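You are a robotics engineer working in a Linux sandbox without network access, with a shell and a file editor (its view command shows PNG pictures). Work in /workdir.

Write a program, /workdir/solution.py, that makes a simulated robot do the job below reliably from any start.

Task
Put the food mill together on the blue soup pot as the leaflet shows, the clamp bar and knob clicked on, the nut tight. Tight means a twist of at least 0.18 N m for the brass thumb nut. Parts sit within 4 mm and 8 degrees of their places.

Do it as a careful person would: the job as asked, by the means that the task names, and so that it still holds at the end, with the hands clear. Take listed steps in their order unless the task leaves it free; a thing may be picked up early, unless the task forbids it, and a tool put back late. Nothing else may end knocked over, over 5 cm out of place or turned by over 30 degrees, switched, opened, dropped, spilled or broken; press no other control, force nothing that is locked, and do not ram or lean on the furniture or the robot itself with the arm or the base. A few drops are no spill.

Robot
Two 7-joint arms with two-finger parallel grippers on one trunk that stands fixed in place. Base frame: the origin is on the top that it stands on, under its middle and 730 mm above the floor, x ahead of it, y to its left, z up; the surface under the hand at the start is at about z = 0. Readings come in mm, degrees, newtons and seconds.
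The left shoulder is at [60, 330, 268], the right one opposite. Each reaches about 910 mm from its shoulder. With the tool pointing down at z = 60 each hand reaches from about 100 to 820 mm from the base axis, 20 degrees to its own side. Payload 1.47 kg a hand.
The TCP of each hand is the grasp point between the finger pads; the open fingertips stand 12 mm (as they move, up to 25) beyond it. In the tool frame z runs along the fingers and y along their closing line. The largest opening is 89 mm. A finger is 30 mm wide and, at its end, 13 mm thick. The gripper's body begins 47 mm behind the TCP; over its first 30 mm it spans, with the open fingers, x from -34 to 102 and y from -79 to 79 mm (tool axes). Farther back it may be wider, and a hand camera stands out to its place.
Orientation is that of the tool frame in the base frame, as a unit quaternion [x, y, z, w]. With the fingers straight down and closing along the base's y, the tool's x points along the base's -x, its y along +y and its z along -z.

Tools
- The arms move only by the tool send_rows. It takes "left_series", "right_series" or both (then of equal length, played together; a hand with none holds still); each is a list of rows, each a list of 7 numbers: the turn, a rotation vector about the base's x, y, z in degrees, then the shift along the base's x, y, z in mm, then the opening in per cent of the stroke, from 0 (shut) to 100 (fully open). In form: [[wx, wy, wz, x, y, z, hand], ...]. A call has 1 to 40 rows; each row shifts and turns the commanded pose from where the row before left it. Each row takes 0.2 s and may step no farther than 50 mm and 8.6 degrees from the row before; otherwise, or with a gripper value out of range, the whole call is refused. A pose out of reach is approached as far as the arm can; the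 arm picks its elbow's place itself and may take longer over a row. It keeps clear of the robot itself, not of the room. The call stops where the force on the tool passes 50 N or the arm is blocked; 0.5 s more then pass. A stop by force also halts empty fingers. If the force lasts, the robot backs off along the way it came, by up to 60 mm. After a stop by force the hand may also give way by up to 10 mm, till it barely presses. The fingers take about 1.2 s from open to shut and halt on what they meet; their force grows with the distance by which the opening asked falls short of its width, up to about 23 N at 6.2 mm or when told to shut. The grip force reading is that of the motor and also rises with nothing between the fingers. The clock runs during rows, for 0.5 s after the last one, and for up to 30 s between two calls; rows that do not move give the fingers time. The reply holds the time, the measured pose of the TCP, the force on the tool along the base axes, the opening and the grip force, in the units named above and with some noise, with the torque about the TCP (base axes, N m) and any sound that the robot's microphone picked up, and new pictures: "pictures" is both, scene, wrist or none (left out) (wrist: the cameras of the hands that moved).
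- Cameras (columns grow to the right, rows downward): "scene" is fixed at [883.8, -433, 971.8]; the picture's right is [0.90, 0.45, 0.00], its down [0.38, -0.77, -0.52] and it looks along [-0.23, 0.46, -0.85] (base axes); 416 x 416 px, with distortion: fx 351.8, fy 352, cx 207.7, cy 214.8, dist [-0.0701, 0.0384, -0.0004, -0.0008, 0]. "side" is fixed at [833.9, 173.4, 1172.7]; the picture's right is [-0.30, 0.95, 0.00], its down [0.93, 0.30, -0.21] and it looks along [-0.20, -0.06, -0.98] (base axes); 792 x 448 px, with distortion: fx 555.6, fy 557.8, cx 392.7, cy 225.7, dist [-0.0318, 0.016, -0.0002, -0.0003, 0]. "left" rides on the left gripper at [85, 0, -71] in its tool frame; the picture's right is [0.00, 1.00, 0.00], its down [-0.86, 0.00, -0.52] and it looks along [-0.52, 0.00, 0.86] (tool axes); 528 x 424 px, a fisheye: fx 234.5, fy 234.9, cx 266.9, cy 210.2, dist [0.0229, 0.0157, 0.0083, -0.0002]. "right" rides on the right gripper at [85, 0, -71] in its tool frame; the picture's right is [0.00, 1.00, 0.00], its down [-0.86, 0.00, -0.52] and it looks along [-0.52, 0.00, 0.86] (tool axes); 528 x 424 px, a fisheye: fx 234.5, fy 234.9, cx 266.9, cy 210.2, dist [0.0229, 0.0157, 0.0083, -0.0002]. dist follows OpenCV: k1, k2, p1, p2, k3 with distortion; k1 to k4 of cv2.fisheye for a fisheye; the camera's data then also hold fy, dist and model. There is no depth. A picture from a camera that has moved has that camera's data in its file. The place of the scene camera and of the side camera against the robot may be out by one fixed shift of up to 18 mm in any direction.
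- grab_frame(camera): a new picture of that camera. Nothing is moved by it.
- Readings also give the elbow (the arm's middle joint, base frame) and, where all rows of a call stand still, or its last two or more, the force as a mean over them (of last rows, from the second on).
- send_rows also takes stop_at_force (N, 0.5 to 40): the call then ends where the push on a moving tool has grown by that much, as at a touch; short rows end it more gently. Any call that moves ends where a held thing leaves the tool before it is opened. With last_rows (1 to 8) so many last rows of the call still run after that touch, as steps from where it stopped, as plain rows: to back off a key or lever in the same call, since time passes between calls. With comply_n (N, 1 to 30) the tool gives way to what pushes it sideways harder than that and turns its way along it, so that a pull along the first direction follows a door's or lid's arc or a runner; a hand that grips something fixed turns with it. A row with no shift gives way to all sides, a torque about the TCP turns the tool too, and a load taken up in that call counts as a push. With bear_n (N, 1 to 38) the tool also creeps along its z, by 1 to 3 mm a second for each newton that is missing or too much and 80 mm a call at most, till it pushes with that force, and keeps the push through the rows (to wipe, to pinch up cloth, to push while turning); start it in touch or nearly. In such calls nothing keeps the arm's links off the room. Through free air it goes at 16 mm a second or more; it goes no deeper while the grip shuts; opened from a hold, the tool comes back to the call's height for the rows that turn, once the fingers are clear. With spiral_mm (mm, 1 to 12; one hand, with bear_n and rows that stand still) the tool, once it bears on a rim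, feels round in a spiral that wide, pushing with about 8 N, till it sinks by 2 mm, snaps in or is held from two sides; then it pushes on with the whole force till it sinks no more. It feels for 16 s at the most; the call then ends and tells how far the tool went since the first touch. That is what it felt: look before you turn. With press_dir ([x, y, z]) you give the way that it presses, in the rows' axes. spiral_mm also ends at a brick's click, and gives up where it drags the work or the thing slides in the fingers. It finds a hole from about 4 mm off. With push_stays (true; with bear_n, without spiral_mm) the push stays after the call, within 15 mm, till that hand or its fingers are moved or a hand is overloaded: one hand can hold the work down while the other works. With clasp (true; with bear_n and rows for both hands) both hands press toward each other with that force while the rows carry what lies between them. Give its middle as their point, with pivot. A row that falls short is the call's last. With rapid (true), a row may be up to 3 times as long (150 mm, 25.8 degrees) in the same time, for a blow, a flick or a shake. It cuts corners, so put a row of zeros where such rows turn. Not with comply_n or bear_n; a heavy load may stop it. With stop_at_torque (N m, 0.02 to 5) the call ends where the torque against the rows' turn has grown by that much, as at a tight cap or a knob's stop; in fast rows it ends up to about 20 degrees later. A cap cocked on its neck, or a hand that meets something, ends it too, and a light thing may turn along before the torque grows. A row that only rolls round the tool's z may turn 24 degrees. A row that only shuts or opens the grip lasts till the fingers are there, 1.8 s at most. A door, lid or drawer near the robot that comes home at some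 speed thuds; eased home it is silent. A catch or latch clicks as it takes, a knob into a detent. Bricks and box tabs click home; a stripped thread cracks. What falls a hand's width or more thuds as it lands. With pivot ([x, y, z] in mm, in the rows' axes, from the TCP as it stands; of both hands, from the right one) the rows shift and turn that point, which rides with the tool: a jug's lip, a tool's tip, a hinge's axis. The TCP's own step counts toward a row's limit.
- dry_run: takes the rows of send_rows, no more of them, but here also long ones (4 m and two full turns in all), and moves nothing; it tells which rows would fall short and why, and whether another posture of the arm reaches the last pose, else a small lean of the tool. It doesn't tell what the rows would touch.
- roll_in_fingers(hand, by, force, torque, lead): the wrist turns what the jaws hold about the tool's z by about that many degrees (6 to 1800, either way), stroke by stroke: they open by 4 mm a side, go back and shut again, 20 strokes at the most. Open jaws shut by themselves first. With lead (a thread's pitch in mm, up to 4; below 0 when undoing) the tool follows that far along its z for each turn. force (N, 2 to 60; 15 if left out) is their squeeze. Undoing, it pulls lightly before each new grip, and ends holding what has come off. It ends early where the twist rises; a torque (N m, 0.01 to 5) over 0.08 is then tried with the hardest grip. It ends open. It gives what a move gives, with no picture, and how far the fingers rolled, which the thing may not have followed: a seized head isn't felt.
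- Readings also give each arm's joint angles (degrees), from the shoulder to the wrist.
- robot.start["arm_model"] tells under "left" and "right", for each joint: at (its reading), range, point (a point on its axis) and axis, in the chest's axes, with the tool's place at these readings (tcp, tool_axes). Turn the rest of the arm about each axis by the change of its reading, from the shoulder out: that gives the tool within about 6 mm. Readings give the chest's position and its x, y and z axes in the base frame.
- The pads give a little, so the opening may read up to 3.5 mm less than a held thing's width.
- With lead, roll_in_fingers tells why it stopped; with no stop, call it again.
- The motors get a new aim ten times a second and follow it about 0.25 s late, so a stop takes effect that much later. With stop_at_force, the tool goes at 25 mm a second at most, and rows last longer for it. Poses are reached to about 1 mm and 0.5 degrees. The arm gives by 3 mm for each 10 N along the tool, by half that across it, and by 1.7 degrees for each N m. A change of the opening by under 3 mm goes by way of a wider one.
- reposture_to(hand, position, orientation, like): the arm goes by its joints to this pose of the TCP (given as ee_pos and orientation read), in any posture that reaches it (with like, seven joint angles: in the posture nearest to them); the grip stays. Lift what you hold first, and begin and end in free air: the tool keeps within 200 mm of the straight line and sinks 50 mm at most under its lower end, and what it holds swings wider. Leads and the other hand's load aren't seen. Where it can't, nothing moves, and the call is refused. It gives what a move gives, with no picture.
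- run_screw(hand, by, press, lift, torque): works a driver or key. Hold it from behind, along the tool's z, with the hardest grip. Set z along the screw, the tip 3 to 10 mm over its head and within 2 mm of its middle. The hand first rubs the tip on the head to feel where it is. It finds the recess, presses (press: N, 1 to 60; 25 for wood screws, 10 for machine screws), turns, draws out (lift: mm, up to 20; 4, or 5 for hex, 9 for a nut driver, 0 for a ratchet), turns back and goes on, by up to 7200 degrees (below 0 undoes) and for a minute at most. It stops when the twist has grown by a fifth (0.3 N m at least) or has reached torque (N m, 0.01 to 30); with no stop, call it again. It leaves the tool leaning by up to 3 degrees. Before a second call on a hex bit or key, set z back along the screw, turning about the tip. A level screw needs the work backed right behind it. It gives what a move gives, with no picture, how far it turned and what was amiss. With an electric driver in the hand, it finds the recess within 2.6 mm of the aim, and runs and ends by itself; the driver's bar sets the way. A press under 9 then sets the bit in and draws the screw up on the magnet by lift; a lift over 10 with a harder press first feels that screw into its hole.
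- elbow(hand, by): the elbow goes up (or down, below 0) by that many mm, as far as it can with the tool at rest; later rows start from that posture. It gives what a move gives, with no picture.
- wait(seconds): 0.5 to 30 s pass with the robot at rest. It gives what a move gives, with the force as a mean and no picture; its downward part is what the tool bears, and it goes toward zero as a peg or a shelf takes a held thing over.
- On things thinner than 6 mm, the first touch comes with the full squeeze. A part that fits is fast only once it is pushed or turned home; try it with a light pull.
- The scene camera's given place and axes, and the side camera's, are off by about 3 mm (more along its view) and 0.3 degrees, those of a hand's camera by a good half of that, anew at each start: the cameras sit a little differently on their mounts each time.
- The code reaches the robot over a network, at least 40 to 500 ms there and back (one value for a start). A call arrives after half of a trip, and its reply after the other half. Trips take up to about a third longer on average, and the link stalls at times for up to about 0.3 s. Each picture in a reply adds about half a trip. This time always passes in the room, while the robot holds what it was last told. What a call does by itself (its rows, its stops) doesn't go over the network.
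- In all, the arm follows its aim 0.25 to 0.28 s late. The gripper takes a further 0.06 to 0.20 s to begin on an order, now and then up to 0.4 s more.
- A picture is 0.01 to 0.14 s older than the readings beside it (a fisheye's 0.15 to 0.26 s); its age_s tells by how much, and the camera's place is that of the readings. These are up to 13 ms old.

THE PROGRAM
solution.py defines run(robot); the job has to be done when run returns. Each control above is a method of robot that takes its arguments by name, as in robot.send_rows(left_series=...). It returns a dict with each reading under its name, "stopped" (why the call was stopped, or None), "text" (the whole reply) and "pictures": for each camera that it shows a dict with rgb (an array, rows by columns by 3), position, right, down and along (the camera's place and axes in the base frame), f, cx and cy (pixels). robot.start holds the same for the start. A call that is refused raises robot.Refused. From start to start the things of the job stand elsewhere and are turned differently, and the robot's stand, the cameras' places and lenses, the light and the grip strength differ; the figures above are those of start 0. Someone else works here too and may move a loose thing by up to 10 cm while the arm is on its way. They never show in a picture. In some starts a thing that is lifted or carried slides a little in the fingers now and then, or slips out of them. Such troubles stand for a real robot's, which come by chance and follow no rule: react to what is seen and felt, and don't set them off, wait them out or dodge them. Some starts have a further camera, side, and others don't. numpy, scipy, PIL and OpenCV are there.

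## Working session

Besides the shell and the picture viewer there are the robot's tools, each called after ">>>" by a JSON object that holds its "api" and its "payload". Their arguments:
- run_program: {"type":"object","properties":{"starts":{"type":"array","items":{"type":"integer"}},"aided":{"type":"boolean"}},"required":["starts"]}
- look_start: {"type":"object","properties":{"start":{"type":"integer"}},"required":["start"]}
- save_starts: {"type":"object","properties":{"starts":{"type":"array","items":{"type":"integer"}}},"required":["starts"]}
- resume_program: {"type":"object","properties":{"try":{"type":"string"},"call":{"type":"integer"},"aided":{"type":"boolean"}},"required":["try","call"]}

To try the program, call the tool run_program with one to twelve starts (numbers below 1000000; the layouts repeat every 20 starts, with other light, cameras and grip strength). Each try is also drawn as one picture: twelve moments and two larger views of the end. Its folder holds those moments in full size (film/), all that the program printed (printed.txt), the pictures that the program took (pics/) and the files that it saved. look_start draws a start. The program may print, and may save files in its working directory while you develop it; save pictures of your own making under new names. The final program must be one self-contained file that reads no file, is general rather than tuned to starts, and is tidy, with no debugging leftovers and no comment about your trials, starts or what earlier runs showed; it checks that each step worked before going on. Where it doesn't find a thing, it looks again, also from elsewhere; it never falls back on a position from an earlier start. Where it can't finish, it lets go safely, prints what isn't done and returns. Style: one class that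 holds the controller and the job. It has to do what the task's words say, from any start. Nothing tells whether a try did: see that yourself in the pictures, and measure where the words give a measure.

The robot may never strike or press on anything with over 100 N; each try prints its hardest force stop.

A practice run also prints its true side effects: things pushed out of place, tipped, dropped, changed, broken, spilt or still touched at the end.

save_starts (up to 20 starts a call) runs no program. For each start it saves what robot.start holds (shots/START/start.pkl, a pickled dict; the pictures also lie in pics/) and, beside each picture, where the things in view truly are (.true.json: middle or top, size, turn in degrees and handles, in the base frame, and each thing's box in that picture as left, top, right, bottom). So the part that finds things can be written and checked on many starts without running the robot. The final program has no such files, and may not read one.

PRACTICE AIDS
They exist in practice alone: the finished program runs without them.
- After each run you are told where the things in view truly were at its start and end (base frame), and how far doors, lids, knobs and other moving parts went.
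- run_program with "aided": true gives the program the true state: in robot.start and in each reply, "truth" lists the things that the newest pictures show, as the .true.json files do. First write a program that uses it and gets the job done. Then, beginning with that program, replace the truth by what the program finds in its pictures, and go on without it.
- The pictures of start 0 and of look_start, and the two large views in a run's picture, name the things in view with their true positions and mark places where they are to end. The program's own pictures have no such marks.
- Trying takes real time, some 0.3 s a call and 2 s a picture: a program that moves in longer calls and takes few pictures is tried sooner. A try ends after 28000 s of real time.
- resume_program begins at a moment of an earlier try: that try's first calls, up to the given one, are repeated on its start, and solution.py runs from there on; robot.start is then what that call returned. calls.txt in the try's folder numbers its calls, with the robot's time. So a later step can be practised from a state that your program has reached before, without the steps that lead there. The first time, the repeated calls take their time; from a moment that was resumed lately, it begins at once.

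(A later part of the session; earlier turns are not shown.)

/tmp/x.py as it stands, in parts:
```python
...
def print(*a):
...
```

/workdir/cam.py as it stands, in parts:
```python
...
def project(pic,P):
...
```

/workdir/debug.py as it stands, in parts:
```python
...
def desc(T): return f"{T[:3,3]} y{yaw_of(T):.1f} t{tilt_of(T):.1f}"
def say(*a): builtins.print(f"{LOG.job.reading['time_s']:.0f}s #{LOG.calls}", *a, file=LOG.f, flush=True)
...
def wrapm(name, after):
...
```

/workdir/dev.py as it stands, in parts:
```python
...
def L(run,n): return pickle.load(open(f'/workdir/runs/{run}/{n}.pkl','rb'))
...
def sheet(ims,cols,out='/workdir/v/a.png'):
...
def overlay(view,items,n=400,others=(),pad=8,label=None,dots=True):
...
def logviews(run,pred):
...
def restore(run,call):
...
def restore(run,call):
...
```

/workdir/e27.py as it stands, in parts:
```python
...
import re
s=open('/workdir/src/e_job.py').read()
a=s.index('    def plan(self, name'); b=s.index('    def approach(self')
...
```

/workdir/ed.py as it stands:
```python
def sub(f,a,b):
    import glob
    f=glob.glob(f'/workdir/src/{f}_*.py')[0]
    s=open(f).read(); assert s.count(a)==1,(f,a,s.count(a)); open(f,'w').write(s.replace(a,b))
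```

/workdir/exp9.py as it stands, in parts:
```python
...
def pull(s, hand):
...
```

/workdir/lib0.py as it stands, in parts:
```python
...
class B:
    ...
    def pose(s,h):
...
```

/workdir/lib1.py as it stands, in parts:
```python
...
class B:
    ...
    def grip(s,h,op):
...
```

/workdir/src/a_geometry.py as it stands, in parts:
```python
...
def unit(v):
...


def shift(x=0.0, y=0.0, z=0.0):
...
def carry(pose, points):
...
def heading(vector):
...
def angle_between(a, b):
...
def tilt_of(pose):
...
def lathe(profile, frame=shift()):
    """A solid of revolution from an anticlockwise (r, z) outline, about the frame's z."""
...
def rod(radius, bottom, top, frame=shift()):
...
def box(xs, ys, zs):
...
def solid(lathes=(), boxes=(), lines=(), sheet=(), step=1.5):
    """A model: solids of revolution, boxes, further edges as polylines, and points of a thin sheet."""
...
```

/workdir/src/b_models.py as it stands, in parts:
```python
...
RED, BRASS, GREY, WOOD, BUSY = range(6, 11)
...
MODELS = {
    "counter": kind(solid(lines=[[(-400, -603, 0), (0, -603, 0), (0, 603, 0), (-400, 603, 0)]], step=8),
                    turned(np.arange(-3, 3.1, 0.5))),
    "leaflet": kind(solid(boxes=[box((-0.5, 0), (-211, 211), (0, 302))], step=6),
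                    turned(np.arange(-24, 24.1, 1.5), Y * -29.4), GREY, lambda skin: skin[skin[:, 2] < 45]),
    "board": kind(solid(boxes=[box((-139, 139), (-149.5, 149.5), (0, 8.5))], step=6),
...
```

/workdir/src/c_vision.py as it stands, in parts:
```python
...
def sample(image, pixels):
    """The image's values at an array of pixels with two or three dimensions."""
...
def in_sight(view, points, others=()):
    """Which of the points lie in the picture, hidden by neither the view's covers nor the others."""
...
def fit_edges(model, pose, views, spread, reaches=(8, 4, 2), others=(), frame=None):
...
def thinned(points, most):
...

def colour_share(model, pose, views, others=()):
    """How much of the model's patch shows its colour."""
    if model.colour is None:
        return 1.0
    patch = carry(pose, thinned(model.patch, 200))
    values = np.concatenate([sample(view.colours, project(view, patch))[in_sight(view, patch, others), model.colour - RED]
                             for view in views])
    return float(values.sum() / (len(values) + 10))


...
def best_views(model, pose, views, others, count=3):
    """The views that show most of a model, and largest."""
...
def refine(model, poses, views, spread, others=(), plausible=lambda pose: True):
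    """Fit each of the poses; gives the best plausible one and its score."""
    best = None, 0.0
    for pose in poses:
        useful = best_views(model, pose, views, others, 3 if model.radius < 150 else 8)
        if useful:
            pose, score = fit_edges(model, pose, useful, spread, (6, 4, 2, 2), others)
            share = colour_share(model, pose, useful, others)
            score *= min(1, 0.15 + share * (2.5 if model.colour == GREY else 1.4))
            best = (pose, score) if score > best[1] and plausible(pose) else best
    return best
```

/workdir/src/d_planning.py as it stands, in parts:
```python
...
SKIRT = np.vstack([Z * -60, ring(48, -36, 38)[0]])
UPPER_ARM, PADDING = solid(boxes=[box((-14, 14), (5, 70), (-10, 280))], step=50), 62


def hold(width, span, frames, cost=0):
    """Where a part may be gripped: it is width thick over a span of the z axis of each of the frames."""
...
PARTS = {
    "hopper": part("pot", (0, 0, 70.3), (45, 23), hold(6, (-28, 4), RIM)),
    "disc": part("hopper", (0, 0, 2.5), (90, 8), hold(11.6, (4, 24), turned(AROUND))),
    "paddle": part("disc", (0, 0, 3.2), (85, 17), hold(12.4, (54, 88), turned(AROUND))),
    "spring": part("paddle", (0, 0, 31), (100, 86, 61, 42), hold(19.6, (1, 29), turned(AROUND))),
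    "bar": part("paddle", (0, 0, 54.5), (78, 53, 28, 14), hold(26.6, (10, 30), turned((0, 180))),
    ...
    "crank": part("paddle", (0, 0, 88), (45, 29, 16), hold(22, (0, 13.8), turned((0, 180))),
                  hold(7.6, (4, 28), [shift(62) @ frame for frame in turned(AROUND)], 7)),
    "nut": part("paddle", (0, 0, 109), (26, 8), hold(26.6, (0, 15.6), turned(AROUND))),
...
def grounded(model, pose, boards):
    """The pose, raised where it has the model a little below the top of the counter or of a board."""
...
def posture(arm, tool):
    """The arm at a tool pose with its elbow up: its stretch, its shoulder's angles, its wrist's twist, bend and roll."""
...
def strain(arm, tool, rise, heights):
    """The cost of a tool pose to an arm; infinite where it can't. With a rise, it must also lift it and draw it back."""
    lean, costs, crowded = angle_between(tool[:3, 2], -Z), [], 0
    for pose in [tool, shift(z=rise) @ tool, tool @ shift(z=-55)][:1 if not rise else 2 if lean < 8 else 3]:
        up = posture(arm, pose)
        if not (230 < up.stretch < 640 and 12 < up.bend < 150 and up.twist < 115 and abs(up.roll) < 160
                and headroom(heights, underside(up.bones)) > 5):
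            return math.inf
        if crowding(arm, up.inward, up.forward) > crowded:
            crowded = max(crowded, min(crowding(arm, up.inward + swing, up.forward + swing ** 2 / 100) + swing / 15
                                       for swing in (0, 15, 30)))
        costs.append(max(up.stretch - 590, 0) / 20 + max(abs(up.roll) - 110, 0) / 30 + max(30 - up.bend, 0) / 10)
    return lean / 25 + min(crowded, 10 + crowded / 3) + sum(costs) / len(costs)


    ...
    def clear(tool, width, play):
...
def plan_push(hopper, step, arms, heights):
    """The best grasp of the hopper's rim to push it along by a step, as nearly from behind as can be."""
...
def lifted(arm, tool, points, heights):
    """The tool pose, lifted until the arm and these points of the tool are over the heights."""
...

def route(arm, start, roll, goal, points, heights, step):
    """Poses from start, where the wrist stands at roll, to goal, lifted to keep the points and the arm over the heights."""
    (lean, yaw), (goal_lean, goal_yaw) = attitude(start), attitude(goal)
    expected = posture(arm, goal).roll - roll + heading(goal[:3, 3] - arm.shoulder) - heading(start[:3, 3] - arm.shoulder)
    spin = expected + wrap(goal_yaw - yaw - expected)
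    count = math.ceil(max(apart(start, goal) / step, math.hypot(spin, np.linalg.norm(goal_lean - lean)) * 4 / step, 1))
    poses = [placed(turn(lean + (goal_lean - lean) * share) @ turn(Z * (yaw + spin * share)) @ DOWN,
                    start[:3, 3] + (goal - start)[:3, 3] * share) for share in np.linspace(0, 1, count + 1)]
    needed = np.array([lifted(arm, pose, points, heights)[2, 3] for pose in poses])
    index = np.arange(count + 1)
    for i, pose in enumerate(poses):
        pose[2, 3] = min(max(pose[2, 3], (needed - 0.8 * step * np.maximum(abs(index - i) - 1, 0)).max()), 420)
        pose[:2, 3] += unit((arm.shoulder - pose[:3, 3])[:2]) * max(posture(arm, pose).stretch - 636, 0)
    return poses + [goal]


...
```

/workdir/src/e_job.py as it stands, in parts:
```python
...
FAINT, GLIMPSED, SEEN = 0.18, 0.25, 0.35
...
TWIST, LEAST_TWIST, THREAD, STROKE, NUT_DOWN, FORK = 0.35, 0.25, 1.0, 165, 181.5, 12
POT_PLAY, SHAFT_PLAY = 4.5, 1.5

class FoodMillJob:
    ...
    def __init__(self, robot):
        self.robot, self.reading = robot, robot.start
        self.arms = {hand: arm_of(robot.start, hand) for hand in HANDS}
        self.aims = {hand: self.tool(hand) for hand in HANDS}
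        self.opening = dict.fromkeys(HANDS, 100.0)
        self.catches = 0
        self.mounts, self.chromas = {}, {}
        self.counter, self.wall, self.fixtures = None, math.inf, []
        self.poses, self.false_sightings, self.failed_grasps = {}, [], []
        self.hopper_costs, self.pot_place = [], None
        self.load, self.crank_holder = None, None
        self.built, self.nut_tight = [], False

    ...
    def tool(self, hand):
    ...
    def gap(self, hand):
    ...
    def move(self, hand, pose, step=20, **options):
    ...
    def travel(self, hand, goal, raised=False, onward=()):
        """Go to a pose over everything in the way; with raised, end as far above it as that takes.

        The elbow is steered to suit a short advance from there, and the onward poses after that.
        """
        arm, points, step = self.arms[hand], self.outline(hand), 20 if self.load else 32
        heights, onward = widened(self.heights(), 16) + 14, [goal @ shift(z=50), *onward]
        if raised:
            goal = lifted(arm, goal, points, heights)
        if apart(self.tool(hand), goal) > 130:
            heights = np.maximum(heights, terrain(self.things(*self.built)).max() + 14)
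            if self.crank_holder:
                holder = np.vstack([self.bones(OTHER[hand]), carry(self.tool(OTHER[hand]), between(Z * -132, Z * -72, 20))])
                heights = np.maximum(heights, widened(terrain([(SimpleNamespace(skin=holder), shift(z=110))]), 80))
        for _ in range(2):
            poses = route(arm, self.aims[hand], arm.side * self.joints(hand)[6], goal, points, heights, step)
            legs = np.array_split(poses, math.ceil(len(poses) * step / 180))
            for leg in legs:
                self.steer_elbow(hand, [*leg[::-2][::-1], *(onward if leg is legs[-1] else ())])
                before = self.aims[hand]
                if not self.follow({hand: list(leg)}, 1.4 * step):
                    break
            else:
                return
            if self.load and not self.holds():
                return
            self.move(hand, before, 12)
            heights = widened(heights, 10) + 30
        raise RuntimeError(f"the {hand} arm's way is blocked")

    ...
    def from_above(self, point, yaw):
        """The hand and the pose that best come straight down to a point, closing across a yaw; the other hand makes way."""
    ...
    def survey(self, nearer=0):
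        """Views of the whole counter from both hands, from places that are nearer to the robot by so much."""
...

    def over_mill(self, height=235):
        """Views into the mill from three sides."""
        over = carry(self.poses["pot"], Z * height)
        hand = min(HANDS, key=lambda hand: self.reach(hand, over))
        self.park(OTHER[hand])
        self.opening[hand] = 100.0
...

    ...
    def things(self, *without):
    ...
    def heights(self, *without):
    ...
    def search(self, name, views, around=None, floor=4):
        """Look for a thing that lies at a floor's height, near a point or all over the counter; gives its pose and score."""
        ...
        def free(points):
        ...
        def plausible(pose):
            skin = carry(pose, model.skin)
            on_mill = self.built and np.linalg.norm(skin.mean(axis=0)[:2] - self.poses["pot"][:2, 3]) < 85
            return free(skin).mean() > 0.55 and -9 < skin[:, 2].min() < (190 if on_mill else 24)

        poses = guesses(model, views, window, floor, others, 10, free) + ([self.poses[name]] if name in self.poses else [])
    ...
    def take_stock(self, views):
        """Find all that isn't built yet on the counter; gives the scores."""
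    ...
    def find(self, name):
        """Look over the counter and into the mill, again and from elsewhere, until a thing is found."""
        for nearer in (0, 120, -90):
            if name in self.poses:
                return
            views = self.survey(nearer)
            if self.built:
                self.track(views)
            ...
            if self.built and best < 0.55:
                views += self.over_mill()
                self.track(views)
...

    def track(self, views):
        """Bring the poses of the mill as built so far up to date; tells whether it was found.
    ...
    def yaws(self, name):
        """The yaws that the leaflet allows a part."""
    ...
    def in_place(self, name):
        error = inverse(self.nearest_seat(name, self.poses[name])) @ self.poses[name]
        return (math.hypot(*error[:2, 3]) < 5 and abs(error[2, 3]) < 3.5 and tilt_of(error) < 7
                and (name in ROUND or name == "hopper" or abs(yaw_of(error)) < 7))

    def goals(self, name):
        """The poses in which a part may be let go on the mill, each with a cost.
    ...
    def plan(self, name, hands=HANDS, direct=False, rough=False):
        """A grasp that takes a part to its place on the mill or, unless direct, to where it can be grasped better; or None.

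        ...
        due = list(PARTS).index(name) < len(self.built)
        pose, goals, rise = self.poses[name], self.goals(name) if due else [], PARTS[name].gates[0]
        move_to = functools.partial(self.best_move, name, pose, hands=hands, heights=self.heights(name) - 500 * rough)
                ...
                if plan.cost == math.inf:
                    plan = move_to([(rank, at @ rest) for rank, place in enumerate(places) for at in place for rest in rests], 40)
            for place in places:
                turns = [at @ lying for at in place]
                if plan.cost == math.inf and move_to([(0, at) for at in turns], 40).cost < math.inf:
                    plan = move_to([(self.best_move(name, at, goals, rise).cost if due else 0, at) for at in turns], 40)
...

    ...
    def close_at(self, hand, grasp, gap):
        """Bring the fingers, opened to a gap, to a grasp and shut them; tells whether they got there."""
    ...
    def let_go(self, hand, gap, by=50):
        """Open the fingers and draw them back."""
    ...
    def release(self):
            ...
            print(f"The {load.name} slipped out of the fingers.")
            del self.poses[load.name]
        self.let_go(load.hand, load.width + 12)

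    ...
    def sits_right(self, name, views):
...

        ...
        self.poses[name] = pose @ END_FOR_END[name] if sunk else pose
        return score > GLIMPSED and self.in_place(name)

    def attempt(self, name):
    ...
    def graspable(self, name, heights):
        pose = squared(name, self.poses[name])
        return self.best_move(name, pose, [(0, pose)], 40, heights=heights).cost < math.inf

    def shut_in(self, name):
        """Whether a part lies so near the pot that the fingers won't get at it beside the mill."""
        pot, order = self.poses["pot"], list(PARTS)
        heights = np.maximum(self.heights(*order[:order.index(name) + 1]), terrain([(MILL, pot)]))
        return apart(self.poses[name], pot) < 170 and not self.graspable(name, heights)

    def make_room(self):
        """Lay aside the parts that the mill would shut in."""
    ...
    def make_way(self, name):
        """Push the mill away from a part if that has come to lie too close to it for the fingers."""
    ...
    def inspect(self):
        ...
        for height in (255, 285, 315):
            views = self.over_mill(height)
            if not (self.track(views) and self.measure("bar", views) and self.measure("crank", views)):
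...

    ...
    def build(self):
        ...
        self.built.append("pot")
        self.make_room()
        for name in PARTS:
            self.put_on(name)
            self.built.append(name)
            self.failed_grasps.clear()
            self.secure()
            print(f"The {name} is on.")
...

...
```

View /workdir/v/a.png

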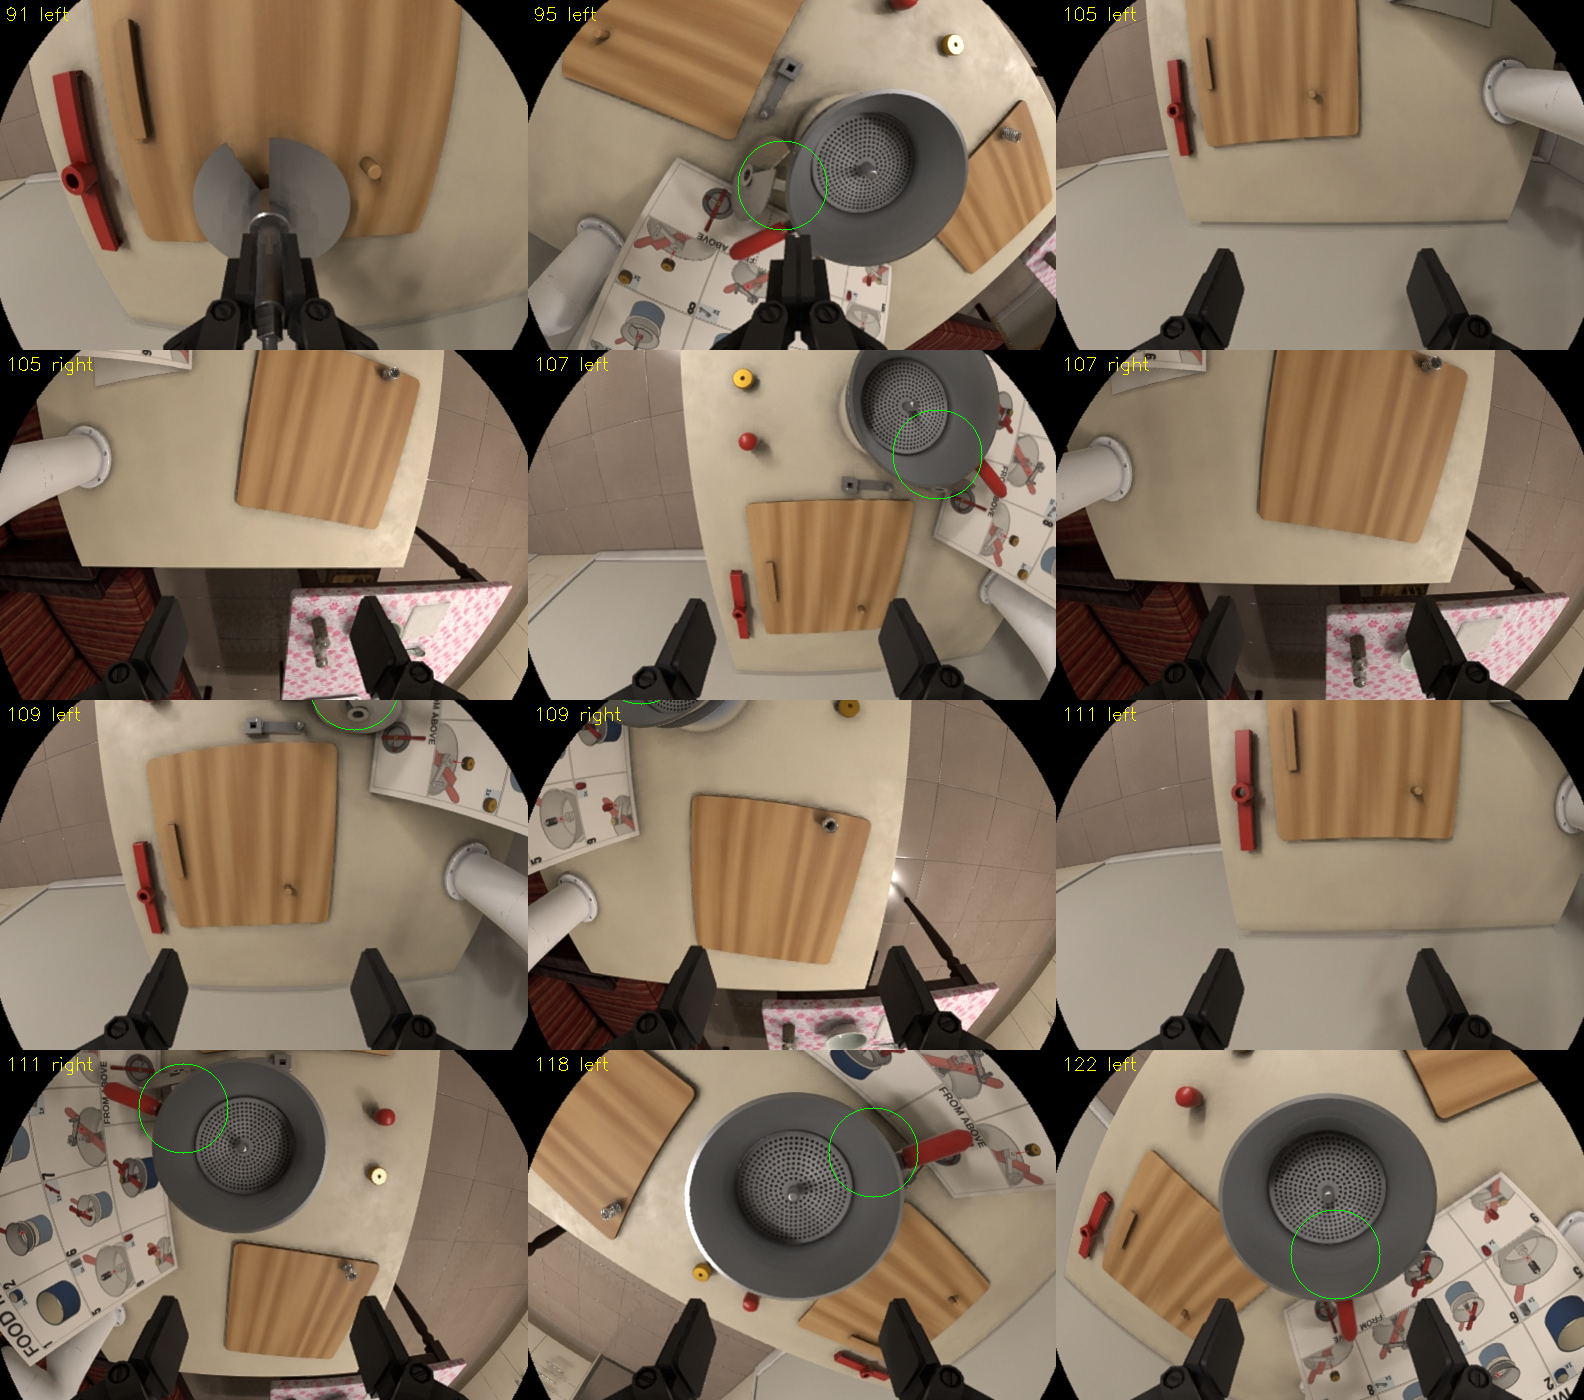

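```bash
cd /workdir; for f in $(grep -l 'held thing left\|slipped out' runs/*/trace.txt); do echo "== $f  $(tail -1 $f | cut -c1-130)"; grep -B40 'slipped out' $f | grep 'pick_up True\|held thing left\|slipped out' | tail -3 | cut -c1-100; done 2>/dev/null | head -120; ls runs | wc -l; ls runs/*/trace.txt | wc -l
```

```text
== runs/017_start0/trace.txt  1019s #492 END ['pot', 'hopper', 'disc', 'paddle', 'spring', 'bar', 'crank', 'nut', 'knob'] cpu 63 elbow-wall 351 j1 -44.0
138s #71 pick_up True gap 11.7
141s #73    ! stopped in row 7 (left hand): the held thing left the tool; the commanded pose is now 
141s #73 >> The disc slipped out of the fingers.
== runs/018_start1/trace.txt  1055s #528 END ['pot', 'hopper', 'disc', 'paddle', 'spring', 'bar', 'crank', 'nut', 'knob'] cpu 72 elbow-wall 225 j1 -31.6
427s #245 pick_up True gap 27.8
430s #246    ! stopped in row 8 (right hand): the held thing left the tool; the commanded pose is no
430s #246 >> The nut slipped out of the fingers.
== runs/022_start7/trace.txt  991s #468 END ['pot', 'hopper', 'disc', 'paddle', 'spring', 'bar', 'crank', 'nut', 'knob'] cpu 172 elbow-wall 327 j1 -4.2 steps 11
== runs/023_start11/trace.txt  1251s #508 END ['pot', 'hopper', 'disc', 'paddle', 'spring', 'bar', 'crank', 'nut', 'knob'] cpu 229 elbow-wall 276 j1 -12.1 steps 
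612s #272 pick_up True gap 27.8
619s #275    ! stopped in row 1 (right hand): the held thing left the tool; the commanded pose is no
620s #276 >> The nut slipped out of the fingers.
== runs/024_start16/trace.txt  1189s #498 END ['pot', 'hopper', 'disc', 'paddle', 'spring', 'bar', 'crank', 'nut', 'knob'] cpu 182 elbow-wall 265 j1 -14.5 steps 
929s #370 pick_up True gap 26.4
933s #372    ! stopped in row 1 (right hand): the held thing left the tool; the commanded pose is no
934s #373 >> The knob slipped out of the fingers.
== runs/025_start13/trace.txt  907s #448 END ['pot', 'hopper', 'disc', 'paddle', 'spring', 'bar', 'crank', 'nut'] cpu 169 elbow-wall 289 j1 -19.7 steps 8
== runs/026_start13/trace.txt  1217s #566 END ['pot', 'hopper', 'disc', 'paddle', 'spring', 'bar', 'crank', 'nut'] cpu 238 elbow-wall 229 j1 -33.1 steps 25
478s #243 pick_up True gap 7.1
492s #250    ! stopped in row 7 (left hand): the held thing left the tool; the commanded pose is now
492s #250 >> The crank slipped out of the fingers.
== runs/031_start23/trace.txt  1061s #471 END ['pot', 'hopper', 'disc', 'paddle', 'spring', 'bar', 'crank', 'nut', 'knob'] cpu 222 elbow-wall 204 j1 -27.8 steps 
228s #97 pick_up True gap 12.6
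232s #98    ! stopped in row 9 (left hand): the held thing left the tool; the commanded pose is now 
232s #99 >> The paddle slipped out of the fingers.
== runs/034_start8/trace.txt  300s #115 END ['pot', 'hopper'] cpu 224 elbow-wall 292 j1 -1.4 steps 12
97s #28 pick_up True gap 4.0
104s #30    ! stopped in row 8 (right hand): the held thing left the tool; the commanded pose is now
105s #31 >> The hopper slipped out of the fingers.
== runs/035_start42/trace.txt  1148s #591 END ['pot', 'hopper', 'disc', 'paddle', 'spring', 'bar', 'crank'] cpu 344 elbow-wall 182 j1 6.7 steps 18
716s #356 pick_up True gap 28.2
720s #358    ! stopped in row 1 (right hand): the held thing left the tool; the commanded pose is no
720s #358 >> The nut slipped out of the fingers.
== runs/035_start48/trace.txt  1063s #474 END ['pot', 'hopper', 'disc', 'paddle', 'spring', 'bar', 'crank', 'nut', 'knob'] cpu 228 elbow-wall 290 j1 -4.4 steps 1
== runs/035_start50/trace.txt  1002s #468 END ['pot', 'hopper', 'disc', 'paddle', 'spring', 'bar', 'crank', 'nut', 'knob'] cpu 233 elbow-wall 207 j1 -6.8 steps 1
== runs/036_start11/trace.txt  1812s #679 END ['pot', 'hopper', 'disc', 'paddle', 'spring', 'bar', 'crank', 'nut', 'knob'] cpu 538 elbow-wall 283 j1 -12.9 steps 
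529s #234 pick_up True gap 27.4
532s #235    ! stopped in row 7 (right hand): the held thing left the tool; the commanded pose is no
533s #236 >> The nut slipped out of the fingers.
== runs/036_start13/trace.txt  1459s #630 END ['pot', 'hopper', 'disc', 'paddle', 'spring', 'bar', 'crank', 'nut', 'knob'] cpu 539 elbow-wall 282 j1 1.6 steps 35
598s #286 pick_up True gap 27.8
602s #288    ! stopped in row 7 (right hand): the held thing left the tool; the commanded pose is no
603s #289 >> The nut slipped out of the fingers.
== runs/036_start15/trace.txt  1286s #589 END ['pot', 'hopper', 'disc', 'paddle', 'spring', 'bar', 'crank'] cpu 467 elbow-wall 212 j1 -5.3 steps 51
625s #284 >> The nut slipped out of the fingers.
1048s #491    ! stopped in row 7 (right hand): the held thing left the tool; the commanded pose is n
1048s #491 >> The nut slipped out of the fingers.
== runs/037_start22/trace.txt  335s #106 END ['pot', 'hopper'] cpu 334 elbow-wall 189 j1 9.8 steps 12
96s #28 pick_up True gap 5.4
151s #55 pick_up True gap 12.0
158s #59 >> The disc slipped out of the fingers.
== runs/037_start26/trace.txt  1875s #820 END ['pot', 'hopper', 'disc', 'paddle', 'spring', 'bar'] cpu 799 elbow-wall 171 j1 1.0 steps 63
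681s #309 pick_up True gap 26.5
747s #349 pick_up True gap 7.5
752s #353 >> The crank slipped out of the fingers.
== runs/037_start36/trace.txt  1627s #796 END ['pot', 'hopper', 'disc', 'paddle', 'spring', 'bar', 'crank', 'nut', 'knob'] cpu 354 elbow-wall 257 j1 -16.5 steps 
807s #394 >> The crank slipped out of the fingers.
1314s #591 pick_up True gap 26.4
1320s #595 >> The knob slipped out of the fingers.
== runs/037_start37/trace.txt  1257s #563 END ['pot', 'hopper', 'disc', 'paddle', 'spring', 'bar', 'crank', 'nut', 'knob'] cpu 230 elbow-wall 154 j1 2.6 steps 27
985s #414    ! stopped in row 1 (left hand): the held thing left the tool; the commanded pose is now
1071s #460 pick_up True gap 26.5
1078s #464 >> The knob slipped out of the fingers.
== runs/037_start39/trace.txt  1515s #609 END ['pot', 'hopper', 'disc', 'paddle'] cpu 996 elbow-wall 258 j1 -2.3 steps 54
259s #118 pick_up True gap 12.6
312s #147 pick_up True gap 20.0
318s #151 >> The spring slipped out of the fingers.
== runs/038_start63/trace.txt  1095s #463 END ['pot', 'hopper', 'disc', 'paddle', 'spring', 'bar', 'crank', 'nut', 'knob'] cpu 185 elbow-wall 202 j1 -31.5 steps 
== runs/038_start65/trace.txt  1205s #405 END ['pot', 'hopper', 'disc', 'paddle'] cpu 820 elbow-wall 232 j1 -24.5 steps 25
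216s #91 pick_up True gap 12.8
225s #95    ! stopped in row 1 (left hand): the held thing left the tool; the commanded pose is now 
225s #95 >> The paddle slipped out of the fingers.
== runs/038_start68/trace.txt  1114s #466 END ['pot', 'hopper', 'disc', 'paddle', 'spring', 'bar', 'crank', 'nut', 'knob'] cpu 174 elbow-wall 298 j1 -10.5 steps 
== runs/038_start69/trace.txt  1060s #485 END ['pot', 'hopper', 'disc', 'paddle', 'spring', 'bar', 'crank', 'nut', 'knob'] cpu 189 elbow-wall 269 j1 -7.3 steps 1
115
72
```

```bash
cd /workdir; for n in hopper disc paddle spring bar crank nut knob; do echo -n "$n: "; grep -h "SITS $n True" runs/03[3-8]*/trace.txt | sed 's/.*True \[\([0-9.]*\), \([0-9.]*\)\].*/\1 \2/' | awk '{print ($1>$2)?$1:$2}' | sort -n | awk '{a[NR]=$1} END{print NR, a[1],a[2],a[3],a[int(NR/4)],a[int(NR/2)],a[NR]}'; done; cat exp16.py
```

```text
hopper: 32 0.48 0.48 0.49 0.52 0.54 0.61
disc: 25 0.46 0.49 0.5 0.51 0.55 0.68
paddle: 25 0.42 0.49 0.52 0.54 0.59 0.68
spring: 23 0.42 0.44 0.45 0.47 0.52 0.58
bar: 23 0.64 0.66 0.66 0.66 0.71 0.84
crank: 22 0.44 0.44 0.47 0.52 0.56 0.7
nut: 23 0.58 0.58 0.59 0.62 0.67 0.78
knob: 19 0.68 0.68 0.7 0.7 0.76 0.83


# practice only: drop chosen parts once, early in their first carry
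import random
_tv = FoodMillJob.travel
def tv(s, hand, goal, raised=False, onward=()):
    if not hasattr(LOG, 'drop'):
        LOG.rng = random.Random(int(abs(s.robot.start['left_ee_pos'][0] * 10 + s.robot.start['right_ee_pos'][1] * 1000)))
        LOG.drop = set(LOG.rng.sample(['disc', 'paddle', 'spring', 'bar', 'crank', 'knob'], 3)); say('WILL DROP', LOG.drop)
    if s.load and s.load.name in LOG.drop and s.holds():
        LOG.drop.discard(s.load.name)
        f = s.follow; state = dict(n=LOG.rng.choice([5, 7, 9, 12]))
        def follow(paths, step=20, **o):
            poses = paths.get(hand)
            if poses and state['n'] > 0:
                if len(poses) < state['n']:
                    state['n'] -= len(poses); return f(paths, step, **o)
                n = state['n']; state['n'] = 0
                rows = rows_through([s.aims[hand], *poses[:n + 1]], step)
                k = max(len(rows) - 3, 0)
                s.note(s.robot.send_rows(**{f'{hand}_series': [[*r, 0 if i < k else (s.load.width + 14) / 0.89] for i, r in enumerate(rows)][:40]}))
                s.aims[hand] = s.tool(hand); say('DROPPED', s.load.name, desc(s.held_pose()))
                s.opening[hand] = (s.load.width + 14) / 0.89; f({hand: []})
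                return False
            return f(paths, step, **o)
        s.follow = follow
        try: return _tv(s, hand, goal, raised, onward)
        finally: del s.follow
    return _tv(s, hand, goal, raised, onward)
FoodMillJob.travel = tv
```

```bash
cd /workdir; cat > t66.py <<'EOF'
from dev import *
from multiprocessing import Pool
import re
names=list(PARTS)
STEM=solid([rod(6.25, 31, 88),lathe([(0, 101.3), (3, 101.3), (3, 111.2), (1.7, 112.7), (0, 112.7)])],[box((-3.8, 3.8), (-3.8, 3.8), (88, 101.3))])
def busy(model,pose,views,others):
    patch=carry(pose,thinned(model.patch,200))
    v=np.concatenate([sample(x.colours,project(x,patch))[in_sight(x,patch,others),BUSY-RED] for x in views]); return v.mean()
def work(run):
    tr=open(f'runs/{run}/trace.txt').read(); D=L(run,'log'); out=[]
    calls={n:int(m[1]) for n in names if (m:=re.search(r'#(\d+) SITS '+n+' True',tr))}
    for i,n in enumerate(names[1:],1):
        if n not in calls or names[i-1] not in calls: continue
        for tag,c in (('pos',calls[n]),('neg',calls[names[i-1]])):
            if tag=='pos' and run=='038_start65' and n=='paddle': tag='neg'
            ls=[l['call'] for l in D['looks'] if l['call']<=c][-2:]
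            _,V=logviews(run,lambda l:l['call'] in ls)
            J=restore(run,c); J.poses={k:v for k,v in J.poses.items() if k in ['pot']+names[:i]}
            J.built=['pot']+names[:i]
            J.track(V)
            seat=J.seat(n,J.yaws(n)[0])
            p,s=fit_edges(MODELS[n],seat,V,(2,2,2,3,3,3),(6,4,2,2),J.things(n))
            ex=[]
            if n=='paddle': ex=[fit_edges(STEM,p,V,(1,1,1,1,1,3),(3,2,2),J.things(n))[1]]
            if n in('paddle','disc','spring'): ex.append(busy(MODELS[n],p,V,J.things(n)))
            J.poses[n]=p
            out.append((n,tag,round(s,2),J.in_place(n),round(colour_share(MODELS[n],p,V,J.things(n)),2),*np.round(ex,2)))
    return out
runs=sorted(os.path.basename(r) for r in glob.glob('runs/03[58]_*')) if (os:=__import__('os')) else 0
with Pool(2) as P: R=sum(P.map(work,runs,1),[])
for n in names[1:]:
    for tag in('pos','neg'):
        r=[x for x in R if x[:2]==(n,tag)]
        print(n,tag,len(r),'inplace',sum(x[3] for x in r))
        for k,lab in zip((2,4,5,6),('score','colour','ex1','ex2')):
            if len(r[0])>k: print('     ',lab,np.sort([x[k] for x in r]))
EOF
time python t66.py
```

```text
disc pos 16 inplace 16
      score [0.46 0.49 0.5  0.51 0.51 0.52 0.52 0.54 0.57 0.59 0.6  0.61 0.61 0.65 0.66 0.68]
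      colour [0.96 0.96 0.97 0.97 0.97 0.97 0.97 0.97 0.97 0.97 0.97 0.97 0.97 0.97 0.97 0.98]
      ex1 [0.77 0.78 0.78 0.81 0.81 0.81 0.82 0.82 0.85 0.86 0.87 0.87 0.88 0.88 0.88 0.89]
disc neg 16 inplace 7
      score [0.47 0.49 0.49 0.49 0.49 0.49 0.5  0.5  0.51 0.51 0.51 0.51 0.52 0.52 0.52 0.55]
      colour [0.17 0.2  0.22 0.23 0.24 0.26 0.26 0.26 0.27 0.27 0.27 0.28 0.28 0.28 0.3  0.33]
      ex1 [0.02 0.02 0.03 0.03 0.04 0.05 0.07 0.07 0.08 0.09 0.09 0.09 0.1  0.1  0.11 0.12]
paddle pos 15 inplace 15
      score [0.48 0.53 0.53 0.54 0.55 0.56 0.57 0.59 0.6  0.61 0.61 0.63 0.64 0.68 0.68]
      colour [0.96 0.97 0.97 0.97 0.97 0.97 0.97 0.97 0.97 0.98 0.98 0.98 0.98 0.98 0.98]
      ex1 [0.28 0.3  0.31 0.33 0.38 0.39 0.4  0.41 0.43 0.47 0.48 0.51 0.52 0.53 0.54]
      ex2 [0.07 0.08 0.09 0.1  0.11 0.12 0.14 0.15 0.16 0.17 0.19 0.21 0.23 0.24 0.26]
paddle neg 17 inplace 17
      score [0.28 0.28 0.29 0.29 0.29 0.3  0.31 0.31 0.33 0.33 0.34 0.34 0.35 0.36 0.37 0.37 0.46]
      colour [0.97 0.97 0.97 0.97 0.97 0.97 0.97 0.97 0.97 0.97 0.97 0.97 0.97 0.97 0.97 0.97 0.98]
      ex1 [0.13 0.14 0.14 0.15 0.15 0.15 0.15 0.15 0.16 0.16 0.17 0.17 0.17 0.18 0.19 0.22 0.38]
      ex2 [0.76 0.81 0.82 0.82 0.83 0.83 0.83 0.84 0.85 0.86 0.87 0.91 0.92 0.92 0.93 0.93 0.95]
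spring pos 15 inplace 15
      score [0.42 0.47 0.49 0.51 0.52 0.53 0.53 0.54 0.54 0.54 0.55 0.55 0.58 0.58 0.58]
      colour [0.61 0.67 0.73 0.74 0.8  0.81 0.81 0.82 0.83 0.85 0.85 0.9  0.9  0.9  0.94]
      ex1 [0.63 0.69 0.76 0.77 0.83 0.84 0.84 0.85 0.86 0.87 0.88 0.93 0.93 0.95 0.98]
spring neg 15 inplace 15
      score [0.12 0.13 0.15 0.17 0.17 0.18 0.18 0.18 0.19 0.2  0.21 0.22 0.24 0.24 0.29]
      colour [0.03 0.1  0.11 0.11 0.14 0.14 0.21 0.22 0.22 0.23 0.26 0.3  0.31 0.36 0.39]
      ex1 [0.03 0.11 0.11 0.12 0.14 0.15 0.21 0.23 0.23 0.24 0.27 0.32 0.32 0.37 0.4 ]
bar pos 15 inplace 15
      score [0.63 0.66 0.66 0.66 0.66 0.69 0.69 0.69 0.71 0.72 0.72 0.72 0.75 0.8  0.84]
      colour [0.66 0.67 0.69 0.73 0.74 0.75 0.75 0.76 0.76 0.79 0.79 0.8  0.81 0.81 0.81]
bar neg 15 inplace 15
      score [0.07 0.08 0.08 0.08 0.08 0.09 0.09 0.09 0.09 0.09 0.09 0.09 0.1  0.12 0.18]
      colour [0.   0.   0.   0.   0.   0.   0.   0.   0.01 0.02 0.02 0.02 0.03 0.03 0.07]
crank pos 15 inplace 15
      score [0.43 0.47 0.48 0.54 0.54 0.55 0.55 0.55 0.56 0.57 0.59 0.6  0.62 0.62 0.7 ]
      colour [0.87 0.88 0.89 0.89 0.89 0.89 0.9  0.9  0.9  0.91 0.92 0.93 0.94 0.95 0.96]
crank neg 15 inplace 15
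      score [0.1  0.1  0.12 0.12 0.12 0.13 0.13 0.13 0.13 0.14 0.14 0.14 0.15 0.15 0.18]
      colour [0.49 0.52 0.57 0.57 0.58 0.59 0.6  0.61 0.61 0.62 0.63 0.64 0.71 0.71 0.77]
nut pos 14 inplace 14
      score [0.58 0.59 0.64 0.65 0.67 0.71 0.71 0.71 0.71 0.72 0.73 0.74 0.75 0.75]
      colour [0.46 0.61 0.68 0.7  0.7  0.7  0.73 0.74 0.74 0.74 0.74 0.74 0.75 0.76]
nut neg 14 inplace 14
      score [0.09 0.09 0.1  0.1  0.11 0.12 0.14 0.14 0.16 0.17 0.18 0.23 0.23 0.27]
      colour [0. 0. 0. 0. 0. 0. 0. 0. 0. 0. 0. 0. 0. 0.]
knob pos 13 inplace 13
      score [0.71 0.74 0.74 0.75 0.76 0.76 0.77 0.78 0.78 0.79 0.8  0.81 0.82]
      colour [0.54 0.68 0.72 0.73 0.73 0.74 0.74 0.74 0.75 0.75 0.76 0.76 0.78]
knob neg 13 inplace 13
      score [0.12 0.14 0.14 0.14 0.15 0.15 0.16 0.18 0.19 0.19 0.19 0.2  0.24]
      colour [0.   0.   0.   0.   0.   0.   0.   0.   0.   0.   0.   0.   0.02]
real	0m51.506s
user	1m35.672s
sys	0m4.430s
```

```bash
cd /workdir; cat > e28.py <<'EOF'
from ed import sub
sub('d','hold(7.6, (4, 28), [shift(62)','hold(7.6, (6.5, 28), [shift(62)')
sub('c','''def colour_share(model, pose, views, others=()):
    """How much of the model's patch shows its colour."""
    if model.colour is None:
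        return 1.0
    patch = carry(pose, thinned(model.patch, 200))
    values = np.concatenate([sample(view.colours, project(view, patch))[in_sight(view, patch, others), model.colour - RED]
                             for view in views])
    return float(values.sum() / (len(values) + 10))
''','''def colour_share(model, pose, views, others, colour):
    """How much of the model's patch shows a colour."""
    if colour is None:
        return 1.0
    patch = carry(pose, thinned(model.patch, 200))
    values = np.concatenate([sample(view.colours, project(view, patch))[in_sight(view, patch, others), colour - RED]
                             for view in views])
    return float(values.sum() / (len(values) + 10))


def looks_like(name, pose, views, others):
    """In the mill the edges of the round parts pass for one another, so a part's surface has to bear them out.

    The sieve's holes and the spring's coils show as fine texture, and the paddle covers the holes.
    """
    model = MODELS[name]
    share = functools.partial(colour_share, model, pose, best_views(model, pose, views, others) or views, others)
    if name in ("disc", "spring", "paddle"):
        return (share(BUSY) > 0.45) != (name == "paddle")
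    return share(model.colour) > 0.2
''')
sub('c','share = colour_share(model, pose, useful, others)','share = colour_share(model, pose, useful, others, model.colour)')
sub('e','''            on_mill = self.built and np.linalg.norm(skin.mean(axis=0)[:2] - self.poses["pot"][:2, 3]) < 85
            return free(skin).mean() > 0.55 and -9 < skin[:, 2].min() < (190 if on_mill else 24)
''','''            if self.built and np.linalg.norm(skin.mean(axis=0)[:2] - self.poses["pot"][:2, 3]) < 85 and skin[:, 2].min() > 24:
                return skin[:, 2].min() < 190 and looks_like(name, pose, views, others)
            return free(skin).mean() > 0.55 and -9 < skin[:, 2].min() < 24
''')
sub('e','''        return score > GLIMPSED and self.in_place(name)
''','''        return score > GLIMPSED and self.in_place(name) and looks_like(name, pose, views, self.things(name))
''')
sub('e','''        return (math.hypot(*error[:2, 3]) < 5 and abs(error[2, 3]) < 3.5 and tilt_of(error) < 7
''','''        return (math.hypot(*error[:2, 3]) < 5 and abs(error[2, 3]) < (8 if name == "spring" else 3.5) and tilt_of(error) < 7
''')
# views over any place
sub('e','''    def over_mill(self, height=235):
        """Views into the mill from three sides."""
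        over = carry(self.poses["pot"], Z * height)
        hand''','''    def look_over(self, place, height=235):
        """Views down on a place from three sides."""
        over = np.r_[place[:2, 3], height]
        hand''')
s=open('src/e_job.py').read()
s=s.replace('self.over_mill()','self.look_over(self.poses["pot"])').replace('self.over_mill(height)','self.look_over(self.poses["pot"], height)')
open('src/e_job.py','w').write(s)
sub('e','''        self.load, self.crank_holder = None, None
''','''        self.load, self.slip_place, self.crank_holder = None, None, None
''')
sub('e','''        """Look over the counter and into the mill, again and from elsewhere, until a thing is found."""
        for nearer in (0, 120, -90):
            if name in self.poses:
                return
            views = self.survey(nearer)
''','''        """Look where a thing fell, over the counter and into the mill, again and from elsewhere, until it is found."""
        for nearer in (0, 120, -90):
            if name in self.poses:
                return
            views = [] if self.slip_place is None else self.look_over(shift(-nearer / 2) @ self.slip_place)
            views += self.survey(nearer)
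''')
sub('e','''            del self.poses[load.name]
''','''            self.slip_place = self.tool(load.hand)
            del self.poses[load.name]
''')
sub('e','''            self.failed_grasps.clear()
''','''            self.failed_grasps, self.slip_place = [], None
''')
# reach
sub('d','''        if not (230 < up.stretch < 640 and''','''        if not (230 < up.stretch < FULL_STRETCH and''')
sub('d','''        costs.append(max(up.stretch - 590, 0) / 20 + max(abs(up.roll)''','''        costs.append(max(up.stretch - 590, 0) ** 2 / 400 + max(abs(up.roll)''')
sub('d','''UPPER_ARM, PADDING = solid(boxes=[box((-14, 14), (5, 70), (-10, 280))], step=50), 62
''','''UPPER_ARM, PADDING, FULL_STRETCH = solid(boxes=[box((-14, 14), (5, 70), (-10, 280))], step=50), 62, 636
''')
sub('d','''def route(arm,''','''def drawn_in(arm, tool):
    """The tool pose, moved towards the shoulder until the arm isn't stretched out."""
    return shift(*unit((arm.shoulder - tool[:3, 3])[:2]) * max(posture(arm, tool).stretch - FULL_STRETCH, 0)) @ tool


def route(arm,''')
sub('d','''        pose[:2, 3] += unit((arm.shoulder - pose[:3, 3])[:2]) * max(posture(arm, pose).stretch - 636, 0)
    return poses + [goal]''','''    return [drawn_in(arm, pose) for pose in poses] + [goal]''')
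sub('e','''            goal = lifted(arm, goal, points, heights)
''','''            goal = drawn_in(arm, lifted(arm, goal, points, heights))
''')
sub('e','''self.goals(name) if due else [], PARTS[name].gates[0]''','''self.goals(name) if due else [], max(PARTS[name].gates[0], 50)''')
s=open('src/e_job.py').read(); print(s.count(', 40)'))
s=s.replace('for rest in rests], 40)','for rest in rests], 50)').replace('for at in turns], 40)','for at in turns], 50)').replace('[(0, pose)], 40, heights','[(0, pose)], 50, heights')
open('src/e_job.py','w').write(s)
# far pot
sub('e','''    def shut_in(self, name):
        """Whether a part lies so near the pot that the fingers won't get at it beside the mill."""
        pot, order = self.poses["pot"], list(PARTS)
''','''    def pull(self):
        """The step that brings a pot within reach for the work over it, and yet leaves it near its place."""
        pot = self.poses["pot"][:3, 3]
        way = min(((arm.shoulder - pot) * (1, 1, 0) for arm in self.arms.values()), key=np.linalg.norm)
        excess = np.linalg.norm(way) - EASY_REACH
        return unit(way) * min(excess, 32) * (excess > 15)

    def draw_near(self):
        """Take a pot that stands too far off by its rim, and draw it nearer."""
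        for _ in range(3):
            if not (self.pull().any() and self.track(self.look_over(self.poses["pot"])) and self.pull().any()):
                return
            pot, step = self.poses["pot"], self.pull()
            hand, grasp = self.from_above(carry(pot, Z * 88) + 68.7 * unit(step), heading(step) + 90)
            held = self.close_at(hand, grasp, 24) and 1 < self.gap(hand) < 8
            if held:
                self.move(hand, shift(*step) @ self.aims[hand], 4, stop_at_force=20)
                self.poses["pot"] = shift(*(self.tool(hand) - grasp)[:2, 3]) @ pot
            self.let_go(hand, 24)
            if held:
                return

    def shut_in(self, name):
        """Whether a part lies so near the pot that the fingers won't get at it beside the mill."""
        pot, order = shift(*self.pull()) @ self.poses["pot"], list(PARTS)
''')
sub('e','''        self.make_room()
        for''','''        self.make_room()
        self.draw_near()
        for''')
sub('e','POT_PLAY, SHAFT_PLAY = 4.5, 1.5','POT_PLAY, SHAFT_PLAY, EASY_REACH = 4.5, 1.5, 645')
EOF
python e28.py; grep -n 'over_mill' src/* debug.py exp1[0-9].py | head; cat >> debug.py <<'EOF'
wrapm('draw_near', lambda s, r: say('DRAWN', desc(s.poses['pot']), s.pull()))
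EOF
cat > t67.py <<'EOF'
from dev import *
J=restore('038_start65',126); J.poses.pop('paddle',None)
D,V=logviews('038_start65',lambda l:95<=l['call']<=127)
for sel,tag in ((V,'all'),(V[:9],'95+survey')):
    p,s=J.search('paddle',sel); print(tag,'counter',s,p is not None and desc(p))
for floor in (4,76,92,144):
    p,s=J.search('paddle',V,J.poses['pot'][:3,3],floor); print(floor,s,p is not None and desc(p), p is not None and carry(p,MODELS['paddle'].middle))
    if floor==4: P=p
sheet([overlay(V[0],[(MODELS['paddle'],P)],600,pad=30)],1)
pickle.dump(P,open('/tmp/P.pkl','wb'))
EOF
time python t67.py
```

```text
5
exp14.py:7:    self.track(self.over_mill(255)); say('HOP', desc(self.poses['hopper']), LOG.truth['hopper']['centre'], LOG.truth['pot']['centre'])
exp14.py:9:    self.measure("pot", self.over_mill(255, 120))
all counter 0.16743892495463394 [135.44 331.78  57.91] yaw 45.8 tilt 118.1
95+survey counter 0.16743892495463394 [135.44 331.78  57.91] yaw 45.8 tilt 118.1
4 0.382566652293482 [360.26 109.42  54.69] yaw 79.1 tilt 117.9 [357.37  58.83  27.83]
76 0.0 False False
92 0.0 False False
144 0.22034863712038724 [457.15 -10.32 143.75] yaw 60.4 tilt 17.6 [471.57 -19.96 198.41]
real	0m30.168s
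user	0m29.649s
sys	0m1.020s
```

```bash
cd /workdir; cat > e29.py <<'EOF'
from ed import sub
sub('e','''            views = [] if self.slip_place is None else self.look_over(shift(-nearer / 2) @ self.slip_place)
            views += self.survey(nearer)
            if self.built:
                self.track(views)
            best = max(self.take_stock(views)[name], GLIMPSED)
            if self.built and best < 0.55:
                views += self.look_over(self.poses["pot"])
                self.track(views)
                for floor in (4, 76, 92, 144):
                    pose, score = self.search(name, views, self.poses["pot"][:3, 3], floor)
                    if score > best:
                        self.poses[name], best = pose, score
''','''            places = [(place, 4) for place in self.slip_places[-1:]]
            views = [view for place, _ in places for view in self.look_over(shift(-nearer / 2) @ place)] + self.survey(nearer)
            if self.built:
                self.track(views)
            best = max(self.take_stock(views)[name], GLIMPSED)
            if self.built and best < 0.55:
                views += self.look_over(self.poses["pot"])
                self.track(views)
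                places += [(self.poses["pot"], floor) for floor in (4, 76, 92, 144)]
            for place, floor in places:
                pose, score = self.search(name, views, place[:3, 3], floor)
                if score > best:
                    self.poses[name], best = pose, score
''')
sub('e','''        self.load, self.slip_place, self.crank_holder = None, None, None
''','''        self.load, self.crank_holder = None, None
''')
sub('e','''self.poses, self.false_sightings, self.failed_grasps = {}, [], []''','''self.poses, self.false_sightings, self.failed_grasps, self.slip_places = {}, [], [], []''')
sub('e','''            self.slip_place = self.tool(load.hand)
''','''            self.slip_places.append(self.tool(load.hand))
''')
sub('e','''self.failed_grasps, self.slip_place = [], None''','''self.failed_grasps, self.slip_places = [], []''')
EOF
python e29.py; cat > t68.py <<'EOF'
from dev import *
J=restore('038_start65',126); P=pickle.load(open('/tmp/P.pkl','rb')); J.poses['paddle']=grounded(MODELS['paddle'],P,J.fixtures[1:3])
def show(p): return p and (p.hand,p.final,round(p.cost,1),p.grip[:3,3],round(angle_between(p.grip[:3,2],-Z)),desc(p.goal),'leans',round(angle_between((p.pose@p.grip)[:3,2],-Z)),round(angle_between((p.goal@p.grip)[:3,2],-Z)))
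t=time.time(); print(show(J.plan('paddle')),time.time()-t); print('rough',show(J.plan('paddle',rough=True)),time.time()-t)
def slide(step):
    p=plan_push(J.poses['hopper'],step,J.arms,J.heights('hopper')); print('SLIDE',step,p.cost,getattr(p,'hand',0))
    for n in J.built: J.poses[n]=shift(*step)@J.poses[n]
J.slide_mill=slide
J.make_way('paddle'); print(time.time()-t)
print(show(J.plan('paddle')),time.time()-t)
for n,p in J.poses.items(): print(n,desc(p))
print(desc(J.fixtures[0][1]))
EOF
python t68.py
```

```text
None 6.86954927444458
rough ('left', np.True_, np.float64(14.9), array([10.03,  2.69, 78.01]), 56, '[440.14   6.2   76.  ] yaw 59.7 tilt 2.4', 'leans', 62, 58) 7.346062660217285
32.904853105545044
None 37.256147146224976
pot [441.39   9.25  -0.21] yaw 0.0 tilt 0.0
hopper [439.68   6.2   70.  ] yaw 149.7 tilt 0.2
disc [440.2    6.08  73.75] yaw 75.0 tilt 2.4
bar [685.96 375.42  -3.24] yaw 87.7 tilt 0.0
knob [638.9   58.52   0.47] yaw 0.1 tilt 7.0
nut [643.7  -34.14   1.83] yaw 0.6 tilt 12.3
crank [489.14 123.42  -0.97] yaw 179.9 tilt 0.0
spring [ 619.13 -207.35    7.5 ] yaw -31.5 tilt 0.0
paddle [360.26 109.42  54.69] yaw 79.1 tilt 117.9
[307.53   0.17   2.55] yaw -2.5 tilt 29.4
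```

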